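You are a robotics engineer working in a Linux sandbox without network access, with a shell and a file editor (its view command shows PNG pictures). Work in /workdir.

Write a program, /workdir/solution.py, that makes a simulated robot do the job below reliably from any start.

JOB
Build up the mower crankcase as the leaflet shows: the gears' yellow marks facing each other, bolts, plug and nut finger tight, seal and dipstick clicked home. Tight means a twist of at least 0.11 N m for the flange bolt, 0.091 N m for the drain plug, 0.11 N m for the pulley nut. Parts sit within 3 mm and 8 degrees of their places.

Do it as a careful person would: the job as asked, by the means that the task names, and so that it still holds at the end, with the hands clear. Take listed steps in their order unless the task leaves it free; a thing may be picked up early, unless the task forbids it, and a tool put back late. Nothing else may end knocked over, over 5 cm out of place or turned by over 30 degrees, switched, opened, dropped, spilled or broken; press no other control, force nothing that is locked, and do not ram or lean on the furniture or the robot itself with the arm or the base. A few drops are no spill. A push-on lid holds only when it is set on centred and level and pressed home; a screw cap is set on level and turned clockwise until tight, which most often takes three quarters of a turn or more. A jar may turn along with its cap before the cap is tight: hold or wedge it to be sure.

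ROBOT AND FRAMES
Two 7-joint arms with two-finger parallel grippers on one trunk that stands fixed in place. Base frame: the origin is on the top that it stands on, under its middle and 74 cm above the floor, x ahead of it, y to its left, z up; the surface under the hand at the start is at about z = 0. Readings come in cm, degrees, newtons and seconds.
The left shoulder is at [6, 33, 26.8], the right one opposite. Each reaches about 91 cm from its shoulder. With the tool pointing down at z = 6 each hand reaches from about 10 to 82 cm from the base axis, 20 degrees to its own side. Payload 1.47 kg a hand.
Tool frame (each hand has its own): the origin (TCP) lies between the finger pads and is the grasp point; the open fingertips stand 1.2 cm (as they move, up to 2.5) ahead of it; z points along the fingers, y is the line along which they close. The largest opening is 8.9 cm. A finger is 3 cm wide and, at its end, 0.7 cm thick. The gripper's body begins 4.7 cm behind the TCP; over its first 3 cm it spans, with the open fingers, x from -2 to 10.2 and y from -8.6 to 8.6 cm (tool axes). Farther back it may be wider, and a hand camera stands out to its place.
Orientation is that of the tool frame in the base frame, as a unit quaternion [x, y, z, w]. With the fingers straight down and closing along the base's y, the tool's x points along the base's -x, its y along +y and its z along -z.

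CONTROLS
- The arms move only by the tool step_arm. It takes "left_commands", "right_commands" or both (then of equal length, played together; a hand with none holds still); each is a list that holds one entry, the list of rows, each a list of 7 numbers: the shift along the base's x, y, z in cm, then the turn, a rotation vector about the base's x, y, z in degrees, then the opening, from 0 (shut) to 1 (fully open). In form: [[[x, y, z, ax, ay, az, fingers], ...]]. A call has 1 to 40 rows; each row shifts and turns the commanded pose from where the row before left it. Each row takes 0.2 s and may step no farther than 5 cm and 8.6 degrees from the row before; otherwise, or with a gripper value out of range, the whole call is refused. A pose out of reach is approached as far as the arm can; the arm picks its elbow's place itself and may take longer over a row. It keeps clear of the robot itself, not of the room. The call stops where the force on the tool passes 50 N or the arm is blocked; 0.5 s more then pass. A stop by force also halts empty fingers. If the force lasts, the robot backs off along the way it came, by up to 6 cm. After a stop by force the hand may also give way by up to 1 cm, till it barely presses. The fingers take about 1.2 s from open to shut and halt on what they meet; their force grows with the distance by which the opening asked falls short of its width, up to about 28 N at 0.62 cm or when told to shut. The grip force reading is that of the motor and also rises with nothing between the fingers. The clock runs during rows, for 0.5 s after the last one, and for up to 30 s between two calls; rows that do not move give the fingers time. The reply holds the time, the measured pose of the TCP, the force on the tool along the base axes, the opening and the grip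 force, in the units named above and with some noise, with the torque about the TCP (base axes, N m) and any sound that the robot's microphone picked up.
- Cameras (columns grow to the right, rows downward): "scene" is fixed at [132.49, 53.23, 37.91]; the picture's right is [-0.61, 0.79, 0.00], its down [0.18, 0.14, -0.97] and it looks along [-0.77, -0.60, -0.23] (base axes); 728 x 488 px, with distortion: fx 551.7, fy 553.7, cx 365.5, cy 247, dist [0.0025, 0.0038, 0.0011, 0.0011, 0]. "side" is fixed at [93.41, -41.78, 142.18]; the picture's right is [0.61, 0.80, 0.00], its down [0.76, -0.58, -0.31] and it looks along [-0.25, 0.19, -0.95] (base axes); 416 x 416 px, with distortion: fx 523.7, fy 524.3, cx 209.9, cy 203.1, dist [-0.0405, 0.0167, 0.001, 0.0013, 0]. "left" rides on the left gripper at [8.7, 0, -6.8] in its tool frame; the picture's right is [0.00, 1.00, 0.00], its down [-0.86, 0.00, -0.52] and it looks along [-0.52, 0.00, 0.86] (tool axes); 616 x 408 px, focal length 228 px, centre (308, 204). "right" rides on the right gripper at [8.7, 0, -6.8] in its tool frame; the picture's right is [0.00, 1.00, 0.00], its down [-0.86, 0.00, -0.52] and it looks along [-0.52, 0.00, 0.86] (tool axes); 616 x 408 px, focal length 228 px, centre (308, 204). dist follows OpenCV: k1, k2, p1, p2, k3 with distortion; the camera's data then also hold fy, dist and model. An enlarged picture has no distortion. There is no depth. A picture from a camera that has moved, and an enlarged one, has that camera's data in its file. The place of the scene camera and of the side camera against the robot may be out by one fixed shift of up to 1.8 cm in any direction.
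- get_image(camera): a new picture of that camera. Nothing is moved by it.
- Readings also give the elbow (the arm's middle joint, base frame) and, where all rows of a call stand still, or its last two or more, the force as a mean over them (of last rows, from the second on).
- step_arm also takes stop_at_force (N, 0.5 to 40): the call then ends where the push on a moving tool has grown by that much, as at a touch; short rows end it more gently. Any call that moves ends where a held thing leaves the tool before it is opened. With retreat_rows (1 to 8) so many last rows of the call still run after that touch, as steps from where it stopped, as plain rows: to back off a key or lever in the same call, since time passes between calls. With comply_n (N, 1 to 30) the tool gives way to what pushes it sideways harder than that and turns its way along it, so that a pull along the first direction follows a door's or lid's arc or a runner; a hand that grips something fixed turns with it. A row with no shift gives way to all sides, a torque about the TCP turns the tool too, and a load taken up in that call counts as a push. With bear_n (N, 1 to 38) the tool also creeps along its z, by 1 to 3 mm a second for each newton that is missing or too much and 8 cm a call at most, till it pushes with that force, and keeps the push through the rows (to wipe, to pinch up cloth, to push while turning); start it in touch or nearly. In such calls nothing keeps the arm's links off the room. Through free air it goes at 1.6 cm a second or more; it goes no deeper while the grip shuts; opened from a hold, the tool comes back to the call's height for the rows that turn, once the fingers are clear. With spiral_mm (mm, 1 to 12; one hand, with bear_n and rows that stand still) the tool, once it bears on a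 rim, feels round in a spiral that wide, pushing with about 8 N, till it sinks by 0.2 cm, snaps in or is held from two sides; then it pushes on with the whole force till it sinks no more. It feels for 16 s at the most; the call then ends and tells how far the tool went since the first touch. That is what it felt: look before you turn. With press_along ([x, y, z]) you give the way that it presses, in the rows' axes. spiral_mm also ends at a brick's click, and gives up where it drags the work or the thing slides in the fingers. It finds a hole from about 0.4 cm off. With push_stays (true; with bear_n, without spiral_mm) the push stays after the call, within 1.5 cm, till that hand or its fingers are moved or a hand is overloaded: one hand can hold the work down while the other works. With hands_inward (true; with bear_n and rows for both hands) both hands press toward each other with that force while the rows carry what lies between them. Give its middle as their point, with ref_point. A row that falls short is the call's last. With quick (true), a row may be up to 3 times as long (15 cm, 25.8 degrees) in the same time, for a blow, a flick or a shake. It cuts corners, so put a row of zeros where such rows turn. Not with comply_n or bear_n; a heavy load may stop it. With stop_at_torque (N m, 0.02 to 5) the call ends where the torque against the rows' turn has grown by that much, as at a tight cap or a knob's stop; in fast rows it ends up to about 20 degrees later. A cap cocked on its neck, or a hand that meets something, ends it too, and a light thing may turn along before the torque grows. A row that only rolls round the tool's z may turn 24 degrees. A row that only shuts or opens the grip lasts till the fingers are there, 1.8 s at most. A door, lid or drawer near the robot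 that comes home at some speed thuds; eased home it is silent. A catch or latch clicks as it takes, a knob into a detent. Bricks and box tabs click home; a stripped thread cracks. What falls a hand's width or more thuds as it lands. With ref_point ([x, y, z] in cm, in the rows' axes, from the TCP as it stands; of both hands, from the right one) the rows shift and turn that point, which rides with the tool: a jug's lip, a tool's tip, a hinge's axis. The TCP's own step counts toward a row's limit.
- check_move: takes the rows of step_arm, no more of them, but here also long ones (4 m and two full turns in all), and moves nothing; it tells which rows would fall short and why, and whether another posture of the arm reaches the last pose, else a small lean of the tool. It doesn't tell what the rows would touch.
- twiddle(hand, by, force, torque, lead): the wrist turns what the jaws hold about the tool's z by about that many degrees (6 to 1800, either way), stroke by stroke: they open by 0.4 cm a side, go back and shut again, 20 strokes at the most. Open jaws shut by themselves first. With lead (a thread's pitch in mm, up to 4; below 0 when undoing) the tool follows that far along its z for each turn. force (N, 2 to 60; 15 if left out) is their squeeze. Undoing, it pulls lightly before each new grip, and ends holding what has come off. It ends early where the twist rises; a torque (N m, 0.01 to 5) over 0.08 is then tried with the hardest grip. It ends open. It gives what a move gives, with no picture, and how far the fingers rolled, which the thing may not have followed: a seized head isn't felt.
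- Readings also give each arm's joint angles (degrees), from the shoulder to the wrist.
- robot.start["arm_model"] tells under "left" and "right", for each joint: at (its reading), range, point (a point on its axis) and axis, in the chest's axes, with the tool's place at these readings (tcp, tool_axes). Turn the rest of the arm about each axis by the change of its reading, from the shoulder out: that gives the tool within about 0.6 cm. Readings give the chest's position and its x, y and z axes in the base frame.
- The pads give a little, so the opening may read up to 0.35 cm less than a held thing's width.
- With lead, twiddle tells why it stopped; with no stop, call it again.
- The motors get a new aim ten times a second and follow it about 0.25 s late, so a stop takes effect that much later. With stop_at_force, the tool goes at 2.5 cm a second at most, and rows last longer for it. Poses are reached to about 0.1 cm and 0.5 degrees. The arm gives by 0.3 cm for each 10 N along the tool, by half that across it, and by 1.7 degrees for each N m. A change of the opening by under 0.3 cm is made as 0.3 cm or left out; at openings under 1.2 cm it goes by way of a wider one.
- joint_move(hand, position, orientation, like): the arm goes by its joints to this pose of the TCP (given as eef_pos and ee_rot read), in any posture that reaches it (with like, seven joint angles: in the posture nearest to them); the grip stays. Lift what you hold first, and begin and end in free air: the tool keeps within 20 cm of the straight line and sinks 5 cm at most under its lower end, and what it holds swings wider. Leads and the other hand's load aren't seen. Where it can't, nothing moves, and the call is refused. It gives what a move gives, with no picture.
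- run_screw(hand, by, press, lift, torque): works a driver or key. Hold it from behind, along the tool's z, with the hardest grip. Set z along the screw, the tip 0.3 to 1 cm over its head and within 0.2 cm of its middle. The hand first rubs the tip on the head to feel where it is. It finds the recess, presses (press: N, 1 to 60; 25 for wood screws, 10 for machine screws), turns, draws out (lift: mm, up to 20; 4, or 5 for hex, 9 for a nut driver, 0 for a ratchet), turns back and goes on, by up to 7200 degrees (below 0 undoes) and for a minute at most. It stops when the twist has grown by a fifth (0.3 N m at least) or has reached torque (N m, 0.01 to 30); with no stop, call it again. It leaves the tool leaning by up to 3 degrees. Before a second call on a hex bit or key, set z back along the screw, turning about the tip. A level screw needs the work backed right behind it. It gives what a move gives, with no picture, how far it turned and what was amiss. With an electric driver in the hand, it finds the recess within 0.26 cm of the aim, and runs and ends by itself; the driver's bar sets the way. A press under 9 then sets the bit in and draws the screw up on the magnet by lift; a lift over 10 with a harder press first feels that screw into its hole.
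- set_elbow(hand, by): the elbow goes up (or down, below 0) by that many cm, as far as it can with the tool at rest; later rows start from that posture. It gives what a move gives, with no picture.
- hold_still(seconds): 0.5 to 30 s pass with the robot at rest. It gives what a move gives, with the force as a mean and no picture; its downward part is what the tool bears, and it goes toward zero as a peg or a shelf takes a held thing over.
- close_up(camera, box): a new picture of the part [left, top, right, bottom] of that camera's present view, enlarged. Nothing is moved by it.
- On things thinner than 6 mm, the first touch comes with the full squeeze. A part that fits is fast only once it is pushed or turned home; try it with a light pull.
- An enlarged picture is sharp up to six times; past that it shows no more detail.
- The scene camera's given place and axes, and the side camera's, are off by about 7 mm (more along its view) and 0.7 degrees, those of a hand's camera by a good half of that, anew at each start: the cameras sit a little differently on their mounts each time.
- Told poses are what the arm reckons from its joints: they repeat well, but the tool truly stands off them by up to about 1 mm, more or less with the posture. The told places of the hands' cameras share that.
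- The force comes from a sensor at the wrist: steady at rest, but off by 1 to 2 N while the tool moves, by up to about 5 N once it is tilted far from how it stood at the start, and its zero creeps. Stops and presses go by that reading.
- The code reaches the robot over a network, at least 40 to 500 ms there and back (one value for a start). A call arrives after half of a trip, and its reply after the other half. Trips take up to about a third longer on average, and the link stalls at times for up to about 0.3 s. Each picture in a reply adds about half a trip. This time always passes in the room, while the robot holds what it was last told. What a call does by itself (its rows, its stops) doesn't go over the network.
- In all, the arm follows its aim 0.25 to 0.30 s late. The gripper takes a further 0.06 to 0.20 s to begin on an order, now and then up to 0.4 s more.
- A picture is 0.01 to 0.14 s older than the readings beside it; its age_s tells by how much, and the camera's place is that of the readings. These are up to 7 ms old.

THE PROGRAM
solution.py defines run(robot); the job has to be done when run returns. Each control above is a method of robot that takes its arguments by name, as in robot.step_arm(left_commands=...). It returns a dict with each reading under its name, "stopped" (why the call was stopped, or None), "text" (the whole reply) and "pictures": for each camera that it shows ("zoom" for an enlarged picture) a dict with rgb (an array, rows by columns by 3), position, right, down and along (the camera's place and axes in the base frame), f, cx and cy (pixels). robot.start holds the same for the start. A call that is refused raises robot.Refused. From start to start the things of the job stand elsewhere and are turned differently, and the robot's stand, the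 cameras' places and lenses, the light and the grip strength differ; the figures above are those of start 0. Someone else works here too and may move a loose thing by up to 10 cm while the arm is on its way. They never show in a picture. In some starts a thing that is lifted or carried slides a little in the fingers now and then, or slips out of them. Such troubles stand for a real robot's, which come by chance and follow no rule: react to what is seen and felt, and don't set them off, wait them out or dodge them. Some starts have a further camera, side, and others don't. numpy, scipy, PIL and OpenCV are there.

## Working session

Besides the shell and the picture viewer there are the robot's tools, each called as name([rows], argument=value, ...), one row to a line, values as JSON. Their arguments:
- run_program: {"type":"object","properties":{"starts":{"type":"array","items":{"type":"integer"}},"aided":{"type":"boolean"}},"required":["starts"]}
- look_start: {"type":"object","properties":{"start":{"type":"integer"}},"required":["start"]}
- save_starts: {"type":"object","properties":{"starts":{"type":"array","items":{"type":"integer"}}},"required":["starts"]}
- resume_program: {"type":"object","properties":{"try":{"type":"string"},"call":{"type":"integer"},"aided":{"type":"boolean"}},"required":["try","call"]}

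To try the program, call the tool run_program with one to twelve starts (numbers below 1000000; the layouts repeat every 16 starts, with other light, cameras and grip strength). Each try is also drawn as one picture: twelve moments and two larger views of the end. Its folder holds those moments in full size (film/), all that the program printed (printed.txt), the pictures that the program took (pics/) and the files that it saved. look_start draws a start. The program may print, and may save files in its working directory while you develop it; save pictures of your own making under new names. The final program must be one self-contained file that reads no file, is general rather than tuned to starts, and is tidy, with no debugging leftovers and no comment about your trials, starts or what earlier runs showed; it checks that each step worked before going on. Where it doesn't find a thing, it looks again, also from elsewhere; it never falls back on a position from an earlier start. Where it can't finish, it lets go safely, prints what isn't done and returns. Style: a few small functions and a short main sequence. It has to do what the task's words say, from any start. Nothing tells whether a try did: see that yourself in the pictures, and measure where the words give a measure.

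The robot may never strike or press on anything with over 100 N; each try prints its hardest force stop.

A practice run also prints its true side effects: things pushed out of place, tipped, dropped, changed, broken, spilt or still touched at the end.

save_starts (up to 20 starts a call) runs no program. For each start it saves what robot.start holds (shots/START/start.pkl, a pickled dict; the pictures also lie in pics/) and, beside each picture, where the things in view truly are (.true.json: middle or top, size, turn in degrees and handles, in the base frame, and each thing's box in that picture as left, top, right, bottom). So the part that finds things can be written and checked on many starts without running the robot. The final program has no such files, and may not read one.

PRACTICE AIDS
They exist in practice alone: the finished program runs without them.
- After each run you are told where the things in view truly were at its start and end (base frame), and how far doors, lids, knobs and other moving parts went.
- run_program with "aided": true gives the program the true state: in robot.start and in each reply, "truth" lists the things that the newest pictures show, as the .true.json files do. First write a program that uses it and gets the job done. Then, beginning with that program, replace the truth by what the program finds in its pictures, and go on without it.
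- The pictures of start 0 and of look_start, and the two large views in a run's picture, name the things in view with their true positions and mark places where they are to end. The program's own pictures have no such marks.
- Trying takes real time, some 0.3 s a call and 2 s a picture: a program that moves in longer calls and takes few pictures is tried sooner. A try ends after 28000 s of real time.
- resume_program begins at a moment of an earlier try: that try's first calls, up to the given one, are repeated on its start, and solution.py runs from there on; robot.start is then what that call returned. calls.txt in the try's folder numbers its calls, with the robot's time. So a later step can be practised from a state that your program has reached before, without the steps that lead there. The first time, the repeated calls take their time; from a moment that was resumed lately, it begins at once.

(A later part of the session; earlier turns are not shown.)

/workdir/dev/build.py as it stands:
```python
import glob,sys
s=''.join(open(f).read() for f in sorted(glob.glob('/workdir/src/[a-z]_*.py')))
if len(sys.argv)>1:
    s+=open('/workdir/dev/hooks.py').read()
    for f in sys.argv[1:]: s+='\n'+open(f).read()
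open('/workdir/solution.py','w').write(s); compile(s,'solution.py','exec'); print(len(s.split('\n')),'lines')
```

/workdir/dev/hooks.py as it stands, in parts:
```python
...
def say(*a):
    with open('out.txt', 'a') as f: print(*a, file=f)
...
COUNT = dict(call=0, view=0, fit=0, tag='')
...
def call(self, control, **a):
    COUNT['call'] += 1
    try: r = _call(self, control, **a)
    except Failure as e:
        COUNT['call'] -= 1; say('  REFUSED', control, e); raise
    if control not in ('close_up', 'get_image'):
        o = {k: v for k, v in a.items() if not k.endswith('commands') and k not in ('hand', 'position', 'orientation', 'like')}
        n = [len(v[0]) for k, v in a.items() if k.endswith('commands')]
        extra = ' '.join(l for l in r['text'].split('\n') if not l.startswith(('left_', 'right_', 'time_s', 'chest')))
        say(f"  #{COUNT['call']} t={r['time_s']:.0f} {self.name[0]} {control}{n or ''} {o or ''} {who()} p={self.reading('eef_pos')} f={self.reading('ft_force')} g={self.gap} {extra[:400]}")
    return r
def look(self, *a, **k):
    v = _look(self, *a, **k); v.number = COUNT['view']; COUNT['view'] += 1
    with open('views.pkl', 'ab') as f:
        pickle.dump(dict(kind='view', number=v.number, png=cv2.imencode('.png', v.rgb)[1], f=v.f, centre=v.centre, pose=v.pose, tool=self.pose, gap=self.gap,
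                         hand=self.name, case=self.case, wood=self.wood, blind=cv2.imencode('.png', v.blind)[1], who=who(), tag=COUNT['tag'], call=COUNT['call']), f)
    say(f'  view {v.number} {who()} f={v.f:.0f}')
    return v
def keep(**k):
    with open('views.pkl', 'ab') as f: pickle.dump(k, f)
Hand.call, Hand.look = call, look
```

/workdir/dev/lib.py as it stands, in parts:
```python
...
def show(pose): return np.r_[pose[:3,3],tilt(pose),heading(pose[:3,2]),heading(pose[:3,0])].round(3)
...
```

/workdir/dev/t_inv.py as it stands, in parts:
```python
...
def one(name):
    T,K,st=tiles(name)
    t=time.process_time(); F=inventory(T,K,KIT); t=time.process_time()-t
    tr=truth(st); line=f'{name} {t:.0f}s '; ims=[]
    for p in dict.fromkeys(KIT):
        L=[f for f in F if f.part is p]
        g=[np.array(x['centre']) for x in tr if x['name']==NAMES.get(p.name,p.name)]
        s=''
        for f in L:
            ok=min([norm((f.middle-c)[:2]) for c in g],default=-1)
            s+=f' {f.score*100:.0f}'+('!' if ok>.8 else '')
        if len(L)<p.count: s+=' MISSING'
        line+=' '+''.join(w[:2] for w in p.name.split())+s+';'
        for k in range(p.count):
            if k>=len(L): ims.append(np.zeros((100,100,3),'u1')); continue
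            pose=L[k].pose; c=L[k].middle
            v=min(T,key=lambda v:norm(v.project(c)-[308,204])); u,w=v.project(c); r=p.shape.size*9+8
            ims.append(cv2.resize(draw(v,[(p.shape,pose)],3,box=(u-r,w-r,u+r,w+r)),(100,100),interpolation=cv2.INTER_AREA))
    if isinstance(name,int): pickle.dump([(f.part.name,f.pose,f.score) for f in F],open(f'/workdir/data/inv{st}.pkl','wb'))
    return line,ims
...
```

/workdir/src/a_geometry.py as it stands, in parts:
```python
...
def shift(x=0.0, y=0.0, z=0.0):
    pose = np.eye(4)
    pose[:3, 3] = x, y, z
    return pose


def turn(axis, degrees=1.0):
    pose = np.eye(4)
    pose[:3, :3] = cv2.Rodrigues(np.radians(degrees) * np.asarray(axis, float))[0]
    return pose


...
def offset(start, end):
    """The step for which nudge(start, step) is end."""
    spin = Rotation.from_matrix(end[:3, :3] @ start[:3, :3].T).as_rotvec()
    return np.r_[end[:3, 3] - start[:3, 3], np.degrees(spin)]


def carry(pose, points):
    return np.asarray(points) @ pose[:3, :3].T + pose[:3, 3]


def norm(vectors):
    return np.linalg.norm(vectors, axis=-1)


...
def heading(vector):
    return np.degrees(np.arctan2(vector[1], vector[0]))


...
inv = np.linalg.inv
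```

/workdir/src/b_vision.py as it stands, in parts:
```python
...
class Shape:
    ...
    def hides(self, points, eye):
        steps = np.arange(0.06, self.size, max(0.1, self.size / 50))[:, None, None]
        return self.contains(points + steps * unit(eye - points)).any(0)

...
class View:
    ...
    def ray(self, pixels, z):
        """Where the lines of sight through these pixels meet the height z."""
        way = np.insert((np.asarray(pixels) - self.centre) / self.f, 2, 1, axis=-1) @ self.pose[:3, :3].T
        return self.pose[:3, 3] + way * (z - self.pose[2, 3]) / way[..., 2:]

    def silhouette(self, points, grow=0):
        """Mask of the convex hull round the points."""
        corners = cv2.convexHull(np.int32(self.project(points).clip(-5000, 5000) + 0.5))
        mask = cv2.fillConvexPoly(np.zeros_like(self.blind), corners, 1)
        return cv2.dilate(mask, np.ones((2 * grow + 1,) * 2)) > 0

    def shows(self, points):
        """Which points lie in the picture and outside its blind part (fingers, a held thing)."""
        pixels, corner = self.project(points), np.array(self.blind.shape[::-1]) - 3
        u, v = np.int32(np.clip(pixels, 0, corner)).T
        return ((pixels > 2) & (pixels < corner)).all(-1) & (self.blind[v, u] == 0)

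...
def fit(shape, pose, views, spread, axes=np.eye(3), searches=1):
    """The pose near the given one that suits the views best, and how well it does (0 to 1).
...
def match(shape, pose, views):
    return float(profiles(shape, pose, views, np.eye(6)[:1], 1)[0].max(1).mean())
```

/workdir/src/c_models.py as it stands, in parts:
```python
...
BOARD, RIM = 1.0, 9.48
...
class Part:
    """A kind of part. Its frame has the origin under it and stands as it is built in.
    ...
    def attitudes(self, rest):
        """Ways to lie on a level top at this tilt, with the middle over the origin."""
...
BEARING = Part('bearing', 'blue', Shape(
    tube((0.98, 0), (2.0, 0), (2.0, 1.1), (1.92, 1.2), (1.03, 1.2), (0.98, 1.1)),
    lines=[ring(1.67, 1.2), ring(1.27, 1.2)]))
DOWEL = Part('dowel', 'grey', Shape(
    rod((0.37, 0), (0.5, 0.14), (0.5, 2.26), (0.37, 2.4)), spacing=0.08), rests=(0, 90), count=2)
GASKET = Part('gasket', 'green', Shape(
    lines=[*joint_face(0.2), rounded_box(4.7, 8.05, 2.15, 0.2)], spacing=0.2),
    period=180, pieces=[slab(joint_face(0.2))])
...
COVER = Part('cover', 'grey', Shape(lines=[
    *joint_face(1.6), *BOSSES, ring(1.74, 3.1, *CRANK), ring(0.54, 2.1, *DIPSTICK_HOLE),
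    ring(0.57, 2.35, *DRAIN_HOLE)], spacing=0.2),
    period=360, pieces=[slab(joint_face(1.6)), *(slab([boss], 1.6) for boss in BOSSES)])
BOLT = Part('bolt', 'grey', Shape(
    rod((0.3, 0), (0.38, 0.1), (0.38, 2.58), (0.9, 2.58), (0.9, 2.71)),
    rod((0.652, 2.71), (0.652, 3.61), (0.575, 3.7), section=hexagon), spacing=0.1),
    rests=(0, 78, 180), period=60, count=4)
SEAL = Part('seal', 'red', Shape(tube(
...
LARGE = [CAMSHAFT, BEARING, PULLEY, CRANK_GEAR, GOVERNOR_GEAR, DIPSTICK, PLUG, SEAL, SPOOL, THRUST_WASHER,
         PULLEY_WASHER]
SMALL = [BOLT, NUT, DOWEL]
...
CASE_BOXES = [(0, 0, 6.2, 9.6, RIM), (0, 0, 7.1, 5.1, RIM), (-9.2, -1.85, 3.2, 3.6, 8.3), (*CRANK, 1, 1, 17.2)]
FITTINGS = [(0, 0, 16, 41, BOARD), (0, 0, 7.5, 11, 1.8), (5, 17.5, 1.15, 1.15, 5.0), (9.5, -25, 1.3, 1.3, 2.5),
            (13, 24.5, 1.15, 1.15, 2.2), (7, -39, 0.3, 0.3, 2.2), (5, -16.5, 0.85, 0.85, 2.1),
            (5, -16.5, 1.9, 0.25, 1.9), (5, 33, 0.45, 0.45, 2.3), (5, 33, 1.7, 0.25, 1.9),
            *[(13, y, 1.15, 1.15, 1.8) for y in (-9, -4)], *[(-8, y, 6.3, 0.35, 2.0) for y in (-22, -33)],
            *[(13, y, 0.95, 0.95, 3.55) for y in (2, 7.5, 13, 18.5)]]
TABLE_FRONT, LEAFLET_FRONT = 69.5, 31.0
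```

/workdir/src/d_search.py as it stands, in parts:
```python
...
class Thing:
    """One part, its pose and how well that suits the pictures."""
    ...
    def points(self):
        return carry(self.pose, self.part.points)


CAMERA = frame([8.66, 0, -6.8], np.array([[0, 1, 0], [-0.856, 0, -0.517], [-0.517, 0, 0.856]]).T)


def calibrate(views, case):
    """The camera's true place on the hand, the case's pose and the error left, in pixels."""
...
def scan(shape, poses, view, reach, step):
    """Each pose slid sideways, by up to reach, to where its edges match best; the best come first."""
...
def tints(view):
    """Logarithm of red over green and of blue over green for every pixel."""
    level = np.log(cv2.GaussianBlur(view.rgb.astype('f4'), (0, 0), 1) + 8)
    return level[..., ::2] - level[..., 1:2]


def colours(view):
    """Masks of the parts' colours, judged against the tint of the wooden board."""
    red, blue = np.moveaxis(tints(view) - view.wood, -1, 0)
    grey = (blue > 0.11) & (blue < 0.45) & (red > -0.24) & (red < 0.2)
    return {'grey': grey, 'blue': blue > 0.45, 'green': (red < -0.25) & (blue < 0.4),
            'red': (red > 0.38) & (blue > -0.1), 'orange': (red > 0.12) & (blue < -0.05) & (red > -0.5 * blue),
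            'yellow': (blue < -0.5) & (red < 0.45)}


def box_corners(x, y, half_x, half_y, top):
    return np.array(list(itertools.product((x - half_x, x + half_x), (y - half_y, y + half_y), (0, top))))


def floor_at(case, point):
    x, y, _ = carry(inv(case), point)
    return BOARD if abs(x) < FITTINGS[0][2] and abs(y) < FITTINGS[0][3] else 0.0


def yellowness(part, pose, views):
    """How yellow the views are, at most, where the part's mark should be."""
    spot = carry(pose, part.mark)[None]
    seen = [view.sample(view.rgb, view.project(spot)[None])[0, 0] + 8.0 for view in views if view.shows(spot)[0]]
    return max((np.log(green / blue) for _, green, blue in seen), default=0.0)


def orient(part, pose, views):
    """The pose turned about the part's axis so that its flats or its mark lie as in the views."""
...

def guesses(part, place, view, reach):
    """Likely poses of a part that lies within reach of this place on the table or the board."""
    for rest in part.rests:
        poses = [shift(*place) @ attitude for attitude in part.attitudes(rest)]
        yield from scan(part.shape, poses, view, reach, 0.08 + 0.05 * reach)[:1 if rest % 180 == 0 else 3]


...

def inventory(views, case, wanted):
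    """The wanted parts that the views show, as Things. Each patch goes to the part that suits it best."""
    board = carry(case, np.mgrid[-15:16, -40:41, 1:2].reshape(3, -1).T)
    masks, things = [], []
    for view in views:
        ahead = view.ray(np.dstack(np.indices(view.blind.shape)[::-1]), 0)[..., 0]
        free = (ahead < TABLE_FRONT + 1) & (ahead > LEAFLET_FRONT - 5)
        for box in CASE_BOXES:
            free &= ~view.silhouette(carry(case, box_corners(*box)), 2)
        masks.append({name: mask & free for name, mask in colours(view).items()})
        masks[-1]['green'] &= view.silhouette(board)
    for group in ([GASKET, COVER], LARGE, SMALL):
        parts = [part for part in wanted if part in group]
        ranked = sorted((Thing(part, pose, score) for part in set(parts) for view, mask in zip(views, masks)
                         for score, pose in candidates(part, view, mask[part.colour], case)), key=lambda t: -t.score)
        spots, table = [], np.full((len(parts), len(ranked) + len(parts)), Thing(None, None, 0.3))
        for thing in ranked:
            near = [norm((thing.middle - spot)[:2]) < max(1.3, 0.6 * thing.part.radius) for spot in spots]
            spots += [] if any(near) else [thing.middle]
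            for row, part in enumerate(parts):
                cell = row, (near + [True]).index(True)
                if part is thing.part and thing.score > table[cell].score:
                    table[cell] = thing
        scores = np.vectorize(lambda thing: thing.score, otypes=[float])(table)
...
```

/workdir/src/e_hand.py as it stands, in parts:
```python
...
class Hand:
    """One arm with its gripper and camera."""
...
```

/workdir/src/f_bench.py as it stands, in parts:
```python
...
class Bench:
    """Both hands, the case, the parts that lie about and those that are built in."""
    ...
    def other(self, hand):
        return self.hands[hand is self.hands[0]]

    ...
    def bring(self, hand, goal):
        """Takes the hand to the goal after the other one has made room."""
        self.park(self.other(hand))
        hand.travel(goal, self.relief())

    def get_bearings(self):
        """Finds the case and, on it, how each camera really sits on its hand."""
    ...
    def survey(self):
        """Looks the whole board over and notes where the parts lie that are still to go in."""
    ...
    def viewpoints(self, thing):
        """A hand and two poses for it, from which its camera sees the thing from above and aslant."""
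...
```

View /tmp/m.png

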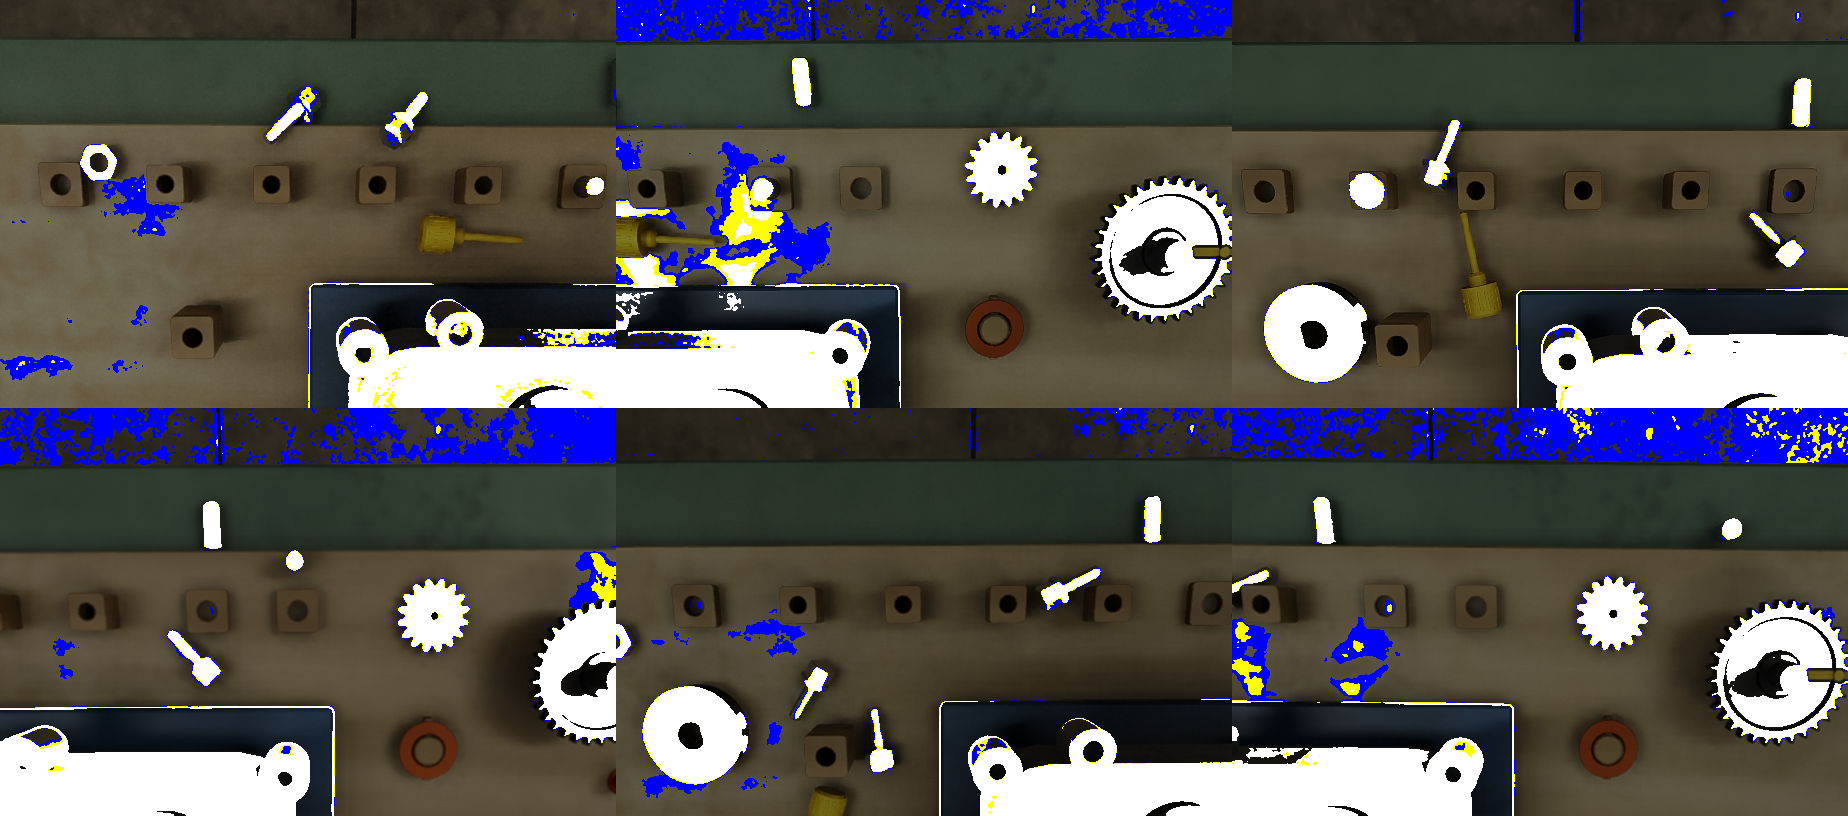

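```bash
cd /workdir; python3 - <<'E'
s=open('/workdir/src/c_models.py').read()
for n in ('dowel','bolt','nut'): s=s.replace(f"Part('{n}', 'grey'",f"Part('{n}', 'steel'")
s=s.replace("rests=(0, 78, 180), period=60, count=4","rests=(0, 55, 78, 100, 180), period=60, count=4").replace("rests=(0, 90), count=2","rests=(0, 65, 90), count=2")
open('/workdir/src/c_models.py','w').write(s)
s=open('/workdir/src/d_search.py').read()
s=s.replace('''    return {'grey': grey, 'blue': blue > 0.45, 'green': (red < -0.25) & (blue < 0.4),
            'red': (red > 0.38) & (blue > -0.1), 'orange': (red > 0.12) & (blue < -0.05) & (red > -0.5 * blue),
            'yellow': (blue < -0.5) & (red < 0.45)}
''','''    return {'grey': grey, 'steel': grey & (blue > 0.125) & (view.rgb[..., 1] > 40), 'blue': blue > 0.45,
            'red': (red > 0.38) & (blue > -0.35), 'orange': (red > 0.15) & (blue < -0.2) & (red > -0.6 * blue),
            'yellow': (blue < -0.5) & (red < 0.45), 'green': (red < -0.25) & (blue < 0.4)}
''')
a=s.index('def guesses'); b=s.index('def inventory')
s=s[:a]+'''def guesses(part, spots, floor, view):
    """Likely poses of a part whose patch in the view covers these spots."""
    middle = spots.mean(0)
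    spread, ways = np.linalg.eigh(np.cov(spots[:, :2].T))
    place = shift(*cv2.minEnclosingCircle(np.float32(spots[:, :2]))[0], floor)
    slender = part.height > 3 * part.radius
    for rest in part.rests:
        poses = [place @ attitude for attitude in part.attitudes(rest)]
        if slender and rest % 180:
            for way in (ways[:, 1], -ways[:, 1]) if spread[1] > 1.5 * spread[0] else ():
                yield place @ turn(Z, heading(way)) @ next(part.attitudes(rest))
        else:
            reach = 0.5 + 0.3 * norm(spots - middle).max()
            yield from scan(part.shape, poses, view, reach, 0.08 + 0.05 * reach)[:2]


def coverage(part, pose, view, patch):
    """How well (0 to 1) the part would cover a patch of the picture and little else."""
    body = view.silhouette(carry(pose, part.points))
    if part.shape.solids:
        rows, columns = np.nonzero(body)
        behind = view.ray(np.c_[columns, rows], carry(pose, part.points)[:, 2].min())
        body[rows, columns] = part.shape.hides(carry(inv(pose), behind), carry(inv(pose), view.pose[:3, 3]))
    shared = (body & patch).sum()
    return shared / patch.sum() * (shared / (body.sum() + 1)) ** 0.3


def candidates(part, views, mask, case):
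    """The Things of this kind that the patches of the mask, which belongs to the first view, may be."""
    view = views[0]
    scale = view.f / view.pose[2, 3] / 1.1
    patches = cv2.morphologyEx(mask.astype('u1'), cv2.MORPH_OPEN, np.ones((3, 3)))
    patches = cv2.morphologyEx(patches, cv2.MORPH_CLOSE, np.ones((int(0.35 * scale) | 1,) * 2))
    for outline in cv2.findContours(patches, cv2.RETR_EXTERNAL, cv2.CHAIN_APPROX_SIMPLE)[0]:
        centre, radius = cv2.minEnclosingCircle(outline)
        hull = cv2.convexHull(outline)
        if not 0.5 * part.radius < radius / scale < 1.2 * part.shape.size or cv2.contourArea(hull) < 0.2 * scale ** 2:
            continue
        patch = cv2.drawContours(np.zeros_like(patches), [hull], 0, 1, -1) > 0
        patch &= (patches > 0) | (part in (GASKET, COVER, BEARING))
        floor, lean = floor_at(case, view.ray(centre, BOARD)), 30 / (part.shape.size + 1)
        spots = view.ray(np.argwhere(patch)[:, ::-1], floor + min(part.height / 2, part.radius))
        for pose in guesses(part, spots, floor, view):
            pose = fit(part.shape, orient(part, pose, views), views, (.25, .25, .4, lean, lean, lean))[0]
            if part.period == 60:
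                pose = fit(part.shape, orient(part, pose, views), views, (.1, .1, .2, 4, 4, 4))[0]
            score = match(part.shape, pose, views) * coverage(part, pose, view, patch)
            if part.mark and yellowness(part, orient(part, pose, views), views) < 0.7:
                score *= 0.6
            yield Thing(part, pose, score * view.shows(carry(pose, part.points)).mean())


'''+s[b:]
s=s.replace('''        ranked = sorted((Thing(part, pose, score) for part in set(parts) for view, mask in zip(views, masks)
                         for score, pose in candidates(part, view, mask[part.colour], case)), key=lambda t: -t.score)
''','''        ranked = sorted((thing for part in dict.fromkeys(parts) for view, mask in zip(views, masks)
                         for thing in candidates(part, [view], mask[part.colour], case)), key=lambda t: -t.score)
''').replace("Thing(None, None, 0.3)","Thing(None, None, 0.2)")
open('/workdir/src/d_search.py','w').write(s)
E
time python3 dev/t_inv.py
```

```text
0 38s  ga 76; co 83; ca 77; be 52; pu 81; crge 60; goge 76; di 62; drpl 77; se 82; gosp 83; thwa 83; puwa 83; bo 49 47! 53 43; nu 68; do 76 60;
1 45s  ga 64; co 79; ca 75; be 47; pu 74; crge 61; goge 72; di 60; drpl 68; se 76; gosp 87; thwa 72; puwa 85; bo 37 44! 41 37; nu 73; do 50! 65;
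2 46s  ga 71; co 77; ca 75; be 47; pu 80; crge 61; goge 73; di 63; drpl 71; se 79; gosp 81; thwa 73; puwa 84; bo 27 40 45! 37!; nu 45; do 56 48;
3 43s  ga 73; co 80; ca 74; be 43; pu 75; crge 59; goge 69; di 63; drpl 74; se 79; gosp 81; thwa 66; puwa 81; bo 74 44 29 31!; nu 69; do 51! 72;
4 43s  ga 74; co 82; ca 71; be 46; pu 80; crge 55; goge 70; di 62; drpl 74; se 76; gosp 81; thwa 67; puwa 80; bo 35! 39 72 53; nu 68; do 70 50!;
5 38s  ga 76; co 79; ca 78; be 47; pu 80; crge 64; goge 69; di 58; drpl 68; se 75; gosp 85; thwa 82; puwa 81; bo 61! 51! 57 41!; nu 37; do 76 59;
6 31s  ga 70; co 78; ca 73; be 46; pu 81; crge 55; goge 68; di 62; drpl 72; se 78; gosp 77; thwa 69; puwa 84; bo 36! 36! 43 65!; nu 41; do 78 70;
7 43s  ga 67; co 58; ca 69; be 44; pu 82; crge 47; goge 64; di 64; drpl 72; se 78; gosp 76; thwa 69; puwa 82; bo 74 45 56 56; nu 69; do 71 63;
8 36s  ga 71; co 58; ca 68; be 43; pu 81; crge 51; goge 61; di 64; drpl 74; se 82; gosp 79; thwa 65; puwa 83; bo 74 42 45 39; nu 74; do 57 44;
9 39s  ga 68; co 80; ca 68; be 43; pu 70; crge 53; goge 66; di 60; drpl 72; se 78; gosp 84; thwa 65; puwa 83; bo 39 42 36 42; nu 72; do 60 50;
10 37s  ga 68; co 77; ca 76; be 47; pu 65; crge 60; goge 70; di 58; drpl 66; se 78; gosp 86; thwa 69; puwa 79; bo 30! 38 37 56; nu 65; do 77 68;
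11 46s  ga 72; co 82; ca 71; be 44; pu 82; crge 58; goge 67; di 62; drpl 71; se 79; gosp 83; thwa 66; puwa 84; bo 47 45! 71 50!; nu 77; do 81 54!;
12 34s  ga 67; co 82; ca 71; be 45; pu 83; crge 54; goge 70; di 62; drpl 68; se 78; gosp 85; thwa 67; puwa 83; bo 50 49 47 41; nu 51; do 71 54;
13 37s  ga 63; co 75; ca 72; be 48; pu 81; crge 57; goge 73; di 57; drpl 76; se 76; gosp 80; thwa 76; puwa 82; bo 52 38! 46 75; nu 46; do 56! 59;
14 34s  ga 70; co 73; ca 74; be 45; pu 72; crge 62; goge 68; di 60; drpl 70; se 79; gosp 84; thwa 68; puwa 85; bo 51 43! 33 32!; nu 71; do 62! 75;
15 45s  ga 63; co 81; ca 72; be 45; pu 80; crge 54; goge 68; di 52; drpl 61; se 77; gosp 82; thwa 69; puwa 82; bo 40 44! 46 48!; nu 72; do 63! 52;
real	5m53.911s
user	10m56.588s
sys	0m3.505s
```

```bash
cd /workdir; python3 - <<'E'
s=open('/workdir/src/d_search.py').read()
a=s.index('def candidates')
s=s[:a]+'''def patches(view, mask):
    """Each patch of the mask as its pixels, their convex hull and the radius (cm) of the circle round it."""
    scale = view.f / view.pose[2, 3] / 1.1
    mask = cv2.morphologyEx(mask.astype('u1'), cv2.MORPH_OPEN, np.ones((3, 3)))
    mask = cv2.morphologyEx(mask, cv2.MORPH_CLOSE, np.ones((int(0.35 * scale) | 1,) * 2))
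    for outline in cv2.findContours(mask, cv2.RETR_EXTERNAL, cv2.CHAIN_APPROX_SIMPLE)[0]:
        if cv2.contourArea(cv2.convexHull(outline)) > 0.25 * scale ** 2:
            hull = cv2.fillConvexPoly(np.zeros_like(mask), cv2.convexHull(outline), 1) > 0
            yield hull & (mask > 0), hull, cv2.minEnclosingCircle(outline)[1] / scale


def candidates(part, views, mask, case):
    """The Things of this kind that the patches of the mask, which belongs to the first view, may be."""
    view, lean = views[0], 30 / (part.shape.size + 1)
    for pixels, hull, radius in patches(view, mask):
        if not 0.5 * part.radius < radius < 0.9 * part.shape.size:
            continue
        patch = hull if part in (GASKET, COVER, BEARING) else pixels
        floor = floor_at(case, view.ray(np.argwhere(patch).mean(0)[::-1], BOARD))
        spots = view.ray(np.argwhere(patch)[:, ::-1], floor + min(part.height / 2, part.radius))
        for pose in guesses(part, spots, floor, view):
            pose = fit(part.shape, orient(part, pose, views), views, (.25, .25, .4, lean, lean, lean))[0]
            if part.period == 60:
                pose = fit(part.shape, orient(part, pose, views), views, (.1, .1, .2, 4, 4, 4))[0]
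            score = match(part.shape, pose, views) * coverage(part, pose, view, patch)
            if part.mark and yellowness(part, orient(part, pose, views), views) < 0.7:
                score *= 0.6
            yield Thing(part, pose, score * view.shows(carry(pose, part.points)).mean())


def free_colours(view, case, known):
    """The colour masks without the case, the known things and what lies beyond the table."""
    ahead = view.ray(np.dstack(np.indices(view.blind.shape)[::-1]), 0)[..., 0]
    free = (ahead < TABLE_FRONT + 1) & (ahead > LEAFLET_FRONT - 5) & (view.blind == 0)
    for box in CASE_BOXES:
        free &= ~view.silhouette(carry(case, box_corners(*box)), 2)
    for thing in known:
        if thing.part is not GASKET:
            free &= ~view.silhouette(thing.points, 2)
    masks = {name: mask & free for name, mask in colours(view).items()}
    masks['green'] &= view.silhouette(carry(case, box_corners(*FITTINGS[0])))
    return masks


def inventory(views, case, wanted):
    """The wanted parts that the views show. Small steel parts are only noted, each as a standing bolt."""
    things = []
    for group in ([GASKET, COVER], LARGE):
        masks = [free_colours(view, case, things) for view in views]
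        seen = [thing for part in group if part in wanted for view, mask in zip(views, masks)
                for thing in candidates(part, [view], mask[part.colour], case)]
        for thing in sorted(seen, key=lambda thing: -thing.score):
            if thing.score > 0.3 and not any(thing.part is other.part or thing.overlaps(other) for other in things):
                things.append(thing)
    spots = []
    for view in views:
        for pixels, _, radius in patches(view, free_colours(view, case, things)['steel']):
            place = view.ray(np.argwhere(pixels).mean(0)[::-1], 2.0) * [1, 1, 0]
            if radius < 4:
                spots.append(Thing(BOLT, shift(*place), (tints(view) - view.wood)[pixels, 1].mean()))
    for spot in sorted(spots, key=lambda spot: -spot.score):
        if not any(spot.overlaps(other) for other in things):
            things.append(spot)
    return things
'''
s=s.replace('''        return carry(self.pose, self.part.points)


CAMERA''','''        return carry(self.pose, self.part.points)

    def overlaps(self, other):
        return norm((self.middle - other.middle)[:2]) < 0.5 + min(self.part.radius, other.part.radius)


CAMERA''')
open('/workdir/src/d_search.py','w').write(s)
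s=open('/workdir/dev/t_inv.py').read()
s=s.replace("""        for k in range(p.count):""","""        if p is BOLT:
            g=[np.array(x['centre']) for x in tr if x['name'] in('flange bolt','dowel pin')]
            line+=' miss:'+str([round(float(d),1) for d in (min(norm((f.middle-c)[:2]) for f in L) for c in g) if d>1.1])
        for k in range(p.count):""").replace("('!' if ok>.8 else '')","('!' if ok>.8 and p is not BOLT else '')").replace("if len(L)<p.count: s+=' MISSING'","if len(L)<p.count and p not in SMALL: s+=' MISSING'")
open('/workdir/dev/t_inv.py','w').write(s)
E
time python3 dev/t_inv.py
```

```text
0 21s  ga 76; co 83; ca 77; be 52; pu 81; crge 60; goge 76; di 62; drpl 77; se 82; gosp 83; thwa 83; puwa 83; bo 25 25 21 19 19 18 16 14; miss:[] nu; do;
1 23s  ga 64; co 79; ca 75; be 48; pu 74; crge 60; goge 72; di 60; drpl 68; se 76; gosp 87; thwa 71; puwa 85; bo 24 23 23 20 19 19 17 15 14 14 14 13 13; miss:[1.2] nu; do;
2 24s  ga 71; co 77; ca 75; be 47; pu 80; crge 61; goge 73; di 63; drpl 71; se 79; gosp 81; thwa 73; puwa 84; bo 22 21 18 18 18 15 15 14 14; miss:[] nu; do;
3 23s  ga 74; co 80; ca 74; be 44; pu 75; crge 58; goge 69; di 63; drpl 74; se 79; gosp 81; thwa 66; puwa 81; bo 22 22 21 20 18 17 17 16 16 15 14 13; miss:[] nu; do;
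4 22s  ga 74; co 82; ca 71; be 45; pu 80; crge 55; goge 70; di 62; drpl 74; se 76; gosp 81; thwa 67; puwa 80; bo 26 23 22 22 20 19 18 14; miss:[] nu; do;
5 21s  ga 76; co 79; ca 78; be 47; pu 80; crge 64; goge 69; di 58; drpl 68; se 75; gosp 85; thwa 82; puwa 81; bo 27 23 22 22 21 18 17 15; miss:[1.2] nu; do;
6 18s  ga 70; co 78; ca 73; be 46; pu 81; crge 55; goge 68; di 62; drpl 72; se 78; gosp 77; thwa 69; puwa 84; bo 24 23 23 23 21 21 18 15; miss:[] nu; do;
7 25s  ga 67; co 58; ca 69; be 44; pu 82; crge 47; goge 64; di 64; drpl 72; se 78; gosp 76; thwa 68; puwa 82; bo 28 27 27 26 24 24 21 19 16; miss:[] nu; do;
8 20s  ga 71; co 58; ca 68; be 43; pu 81; crge 51; goge 61; di 65; drpl 74; se 82; gosp 79; thwa 65; puwa 83; bo 27 24 23 21 20 18 17 17; miss:[] nu; do;
9 21s  ga 68; co 80; ca 68; be 43; pu 70; crge 53; goge 66; di 60; drpl 72; se 78; gosp 84; thwa 65; puwa 83; bo 40 27 22 20 20 20 15 15 15; miss:[1.1] nu; do;
10 22s  ga 68; co 77; ca 76; be 47; pu 65; crge 61; goge 70; di 58; drpl 65; se 78; gosp 86; thwa 69; puwa 79; bo 24 22 21 20 17 17 16; miss:[] nu; do;
11 20s  ga 72; co 82; ca 71; be 44; pu 82; crge 58; goge 67; di 63; drpl 72; se 80; gosp 83; thwa 66; puwa 84; bo 23 23 22 21 21 18 18 17 15 13 13 13 13; miss:[1.1] nu; do;
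12 20s  ga 67; co 82; ca 71; be 45; pu 83; crge 54; goge 70; di 62; drpl 68; se 78; gosp 85; thwa 67; puwa 83; bo 22 21 19 18 18 17 16; miss:[] nu; do;
13 20s  ga 63; co 75; ca 72; be 48; pu 81; crge 57; goge 73; di 58; drpl 76; se 76; gosp 80; thwa 76; puwa 82; bo 25 24 24 21 21 20 20 19; miss:[] nu; do;
14 20s  ga 70; co 73; ca 74; be 45; pu 72; crge 62; goge 68; di 60; drpl 70; se 79; gosp 84; thwa 68; puwa 85; bo 22 22 22 20 19 16 15 13; miss:[] nu; do;
15 25s  ga 63; co 81; ca 72; be 45; pu 80; crge 54; goge 69; di 52; drpl 61; se 77; gosp 82; thwa 69; puwa 82; bo 24 24 23 22 22 22 15 15 14; miss:[1.1] nu; do;
real	3m13.224s
user	6m5.411s
sys	0m3.833s
```

```bash
cd /workdir; cat > dev/e6.py <<'E'
def run(robot):
    try:
        b=Bench(robot); b.get_bearings(); say('case',show(b.hands[0].case),show(b.hands[1].case))
        t=time.process_time(); b.survey(); say('survey cpu',time.process_time()-t)
        keep(kind='loose',things=[(t.part.name,t.pose,t.score) for t in b.loose])
        for t in sorted(b.loose,key=lambda t:-t.middle[1]):
            try:
                hand,poses=b.viewpoints(t); COUNT['tag']=(t.part.name,t.pose); say(t.part.name,show(t.pose),round(t.score,2))
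                for p in poses:
                    b.bring(hand,p); hand.look(t.points,2.5)
            except Failure as e: say('FAIL',e); print('FAIL',e)
    except Exception:
        say(traceback.format_exc()); print(traceback.format_exc()[-300:])
E
python3 - <<'E'
s=open('/workdir/dev/hooks.py').read()
s=s.replace("if not l.startswith(('left_', 'right_', 'time_s', 'chest')))","if not l.startswith(('left_', 'right_', 'time_s', 'chest')) and 'joints allow' not in l)")
s=s.replace("Hand.call, Hand.look = call, look","""_go = Hand.go
def go(self, *a, **k):
    _go(self, *a, **k)
    if k.get('rest', 1): say('     off', offset(self.aim, self.pose))
Hand.call, Hand.look, Hand.go = call, look, go""")
open('/workdir/dev/hooks.py','w').write(s)
E
python3 dev/build.py dev/e6.py
```

```text
962 lines
```

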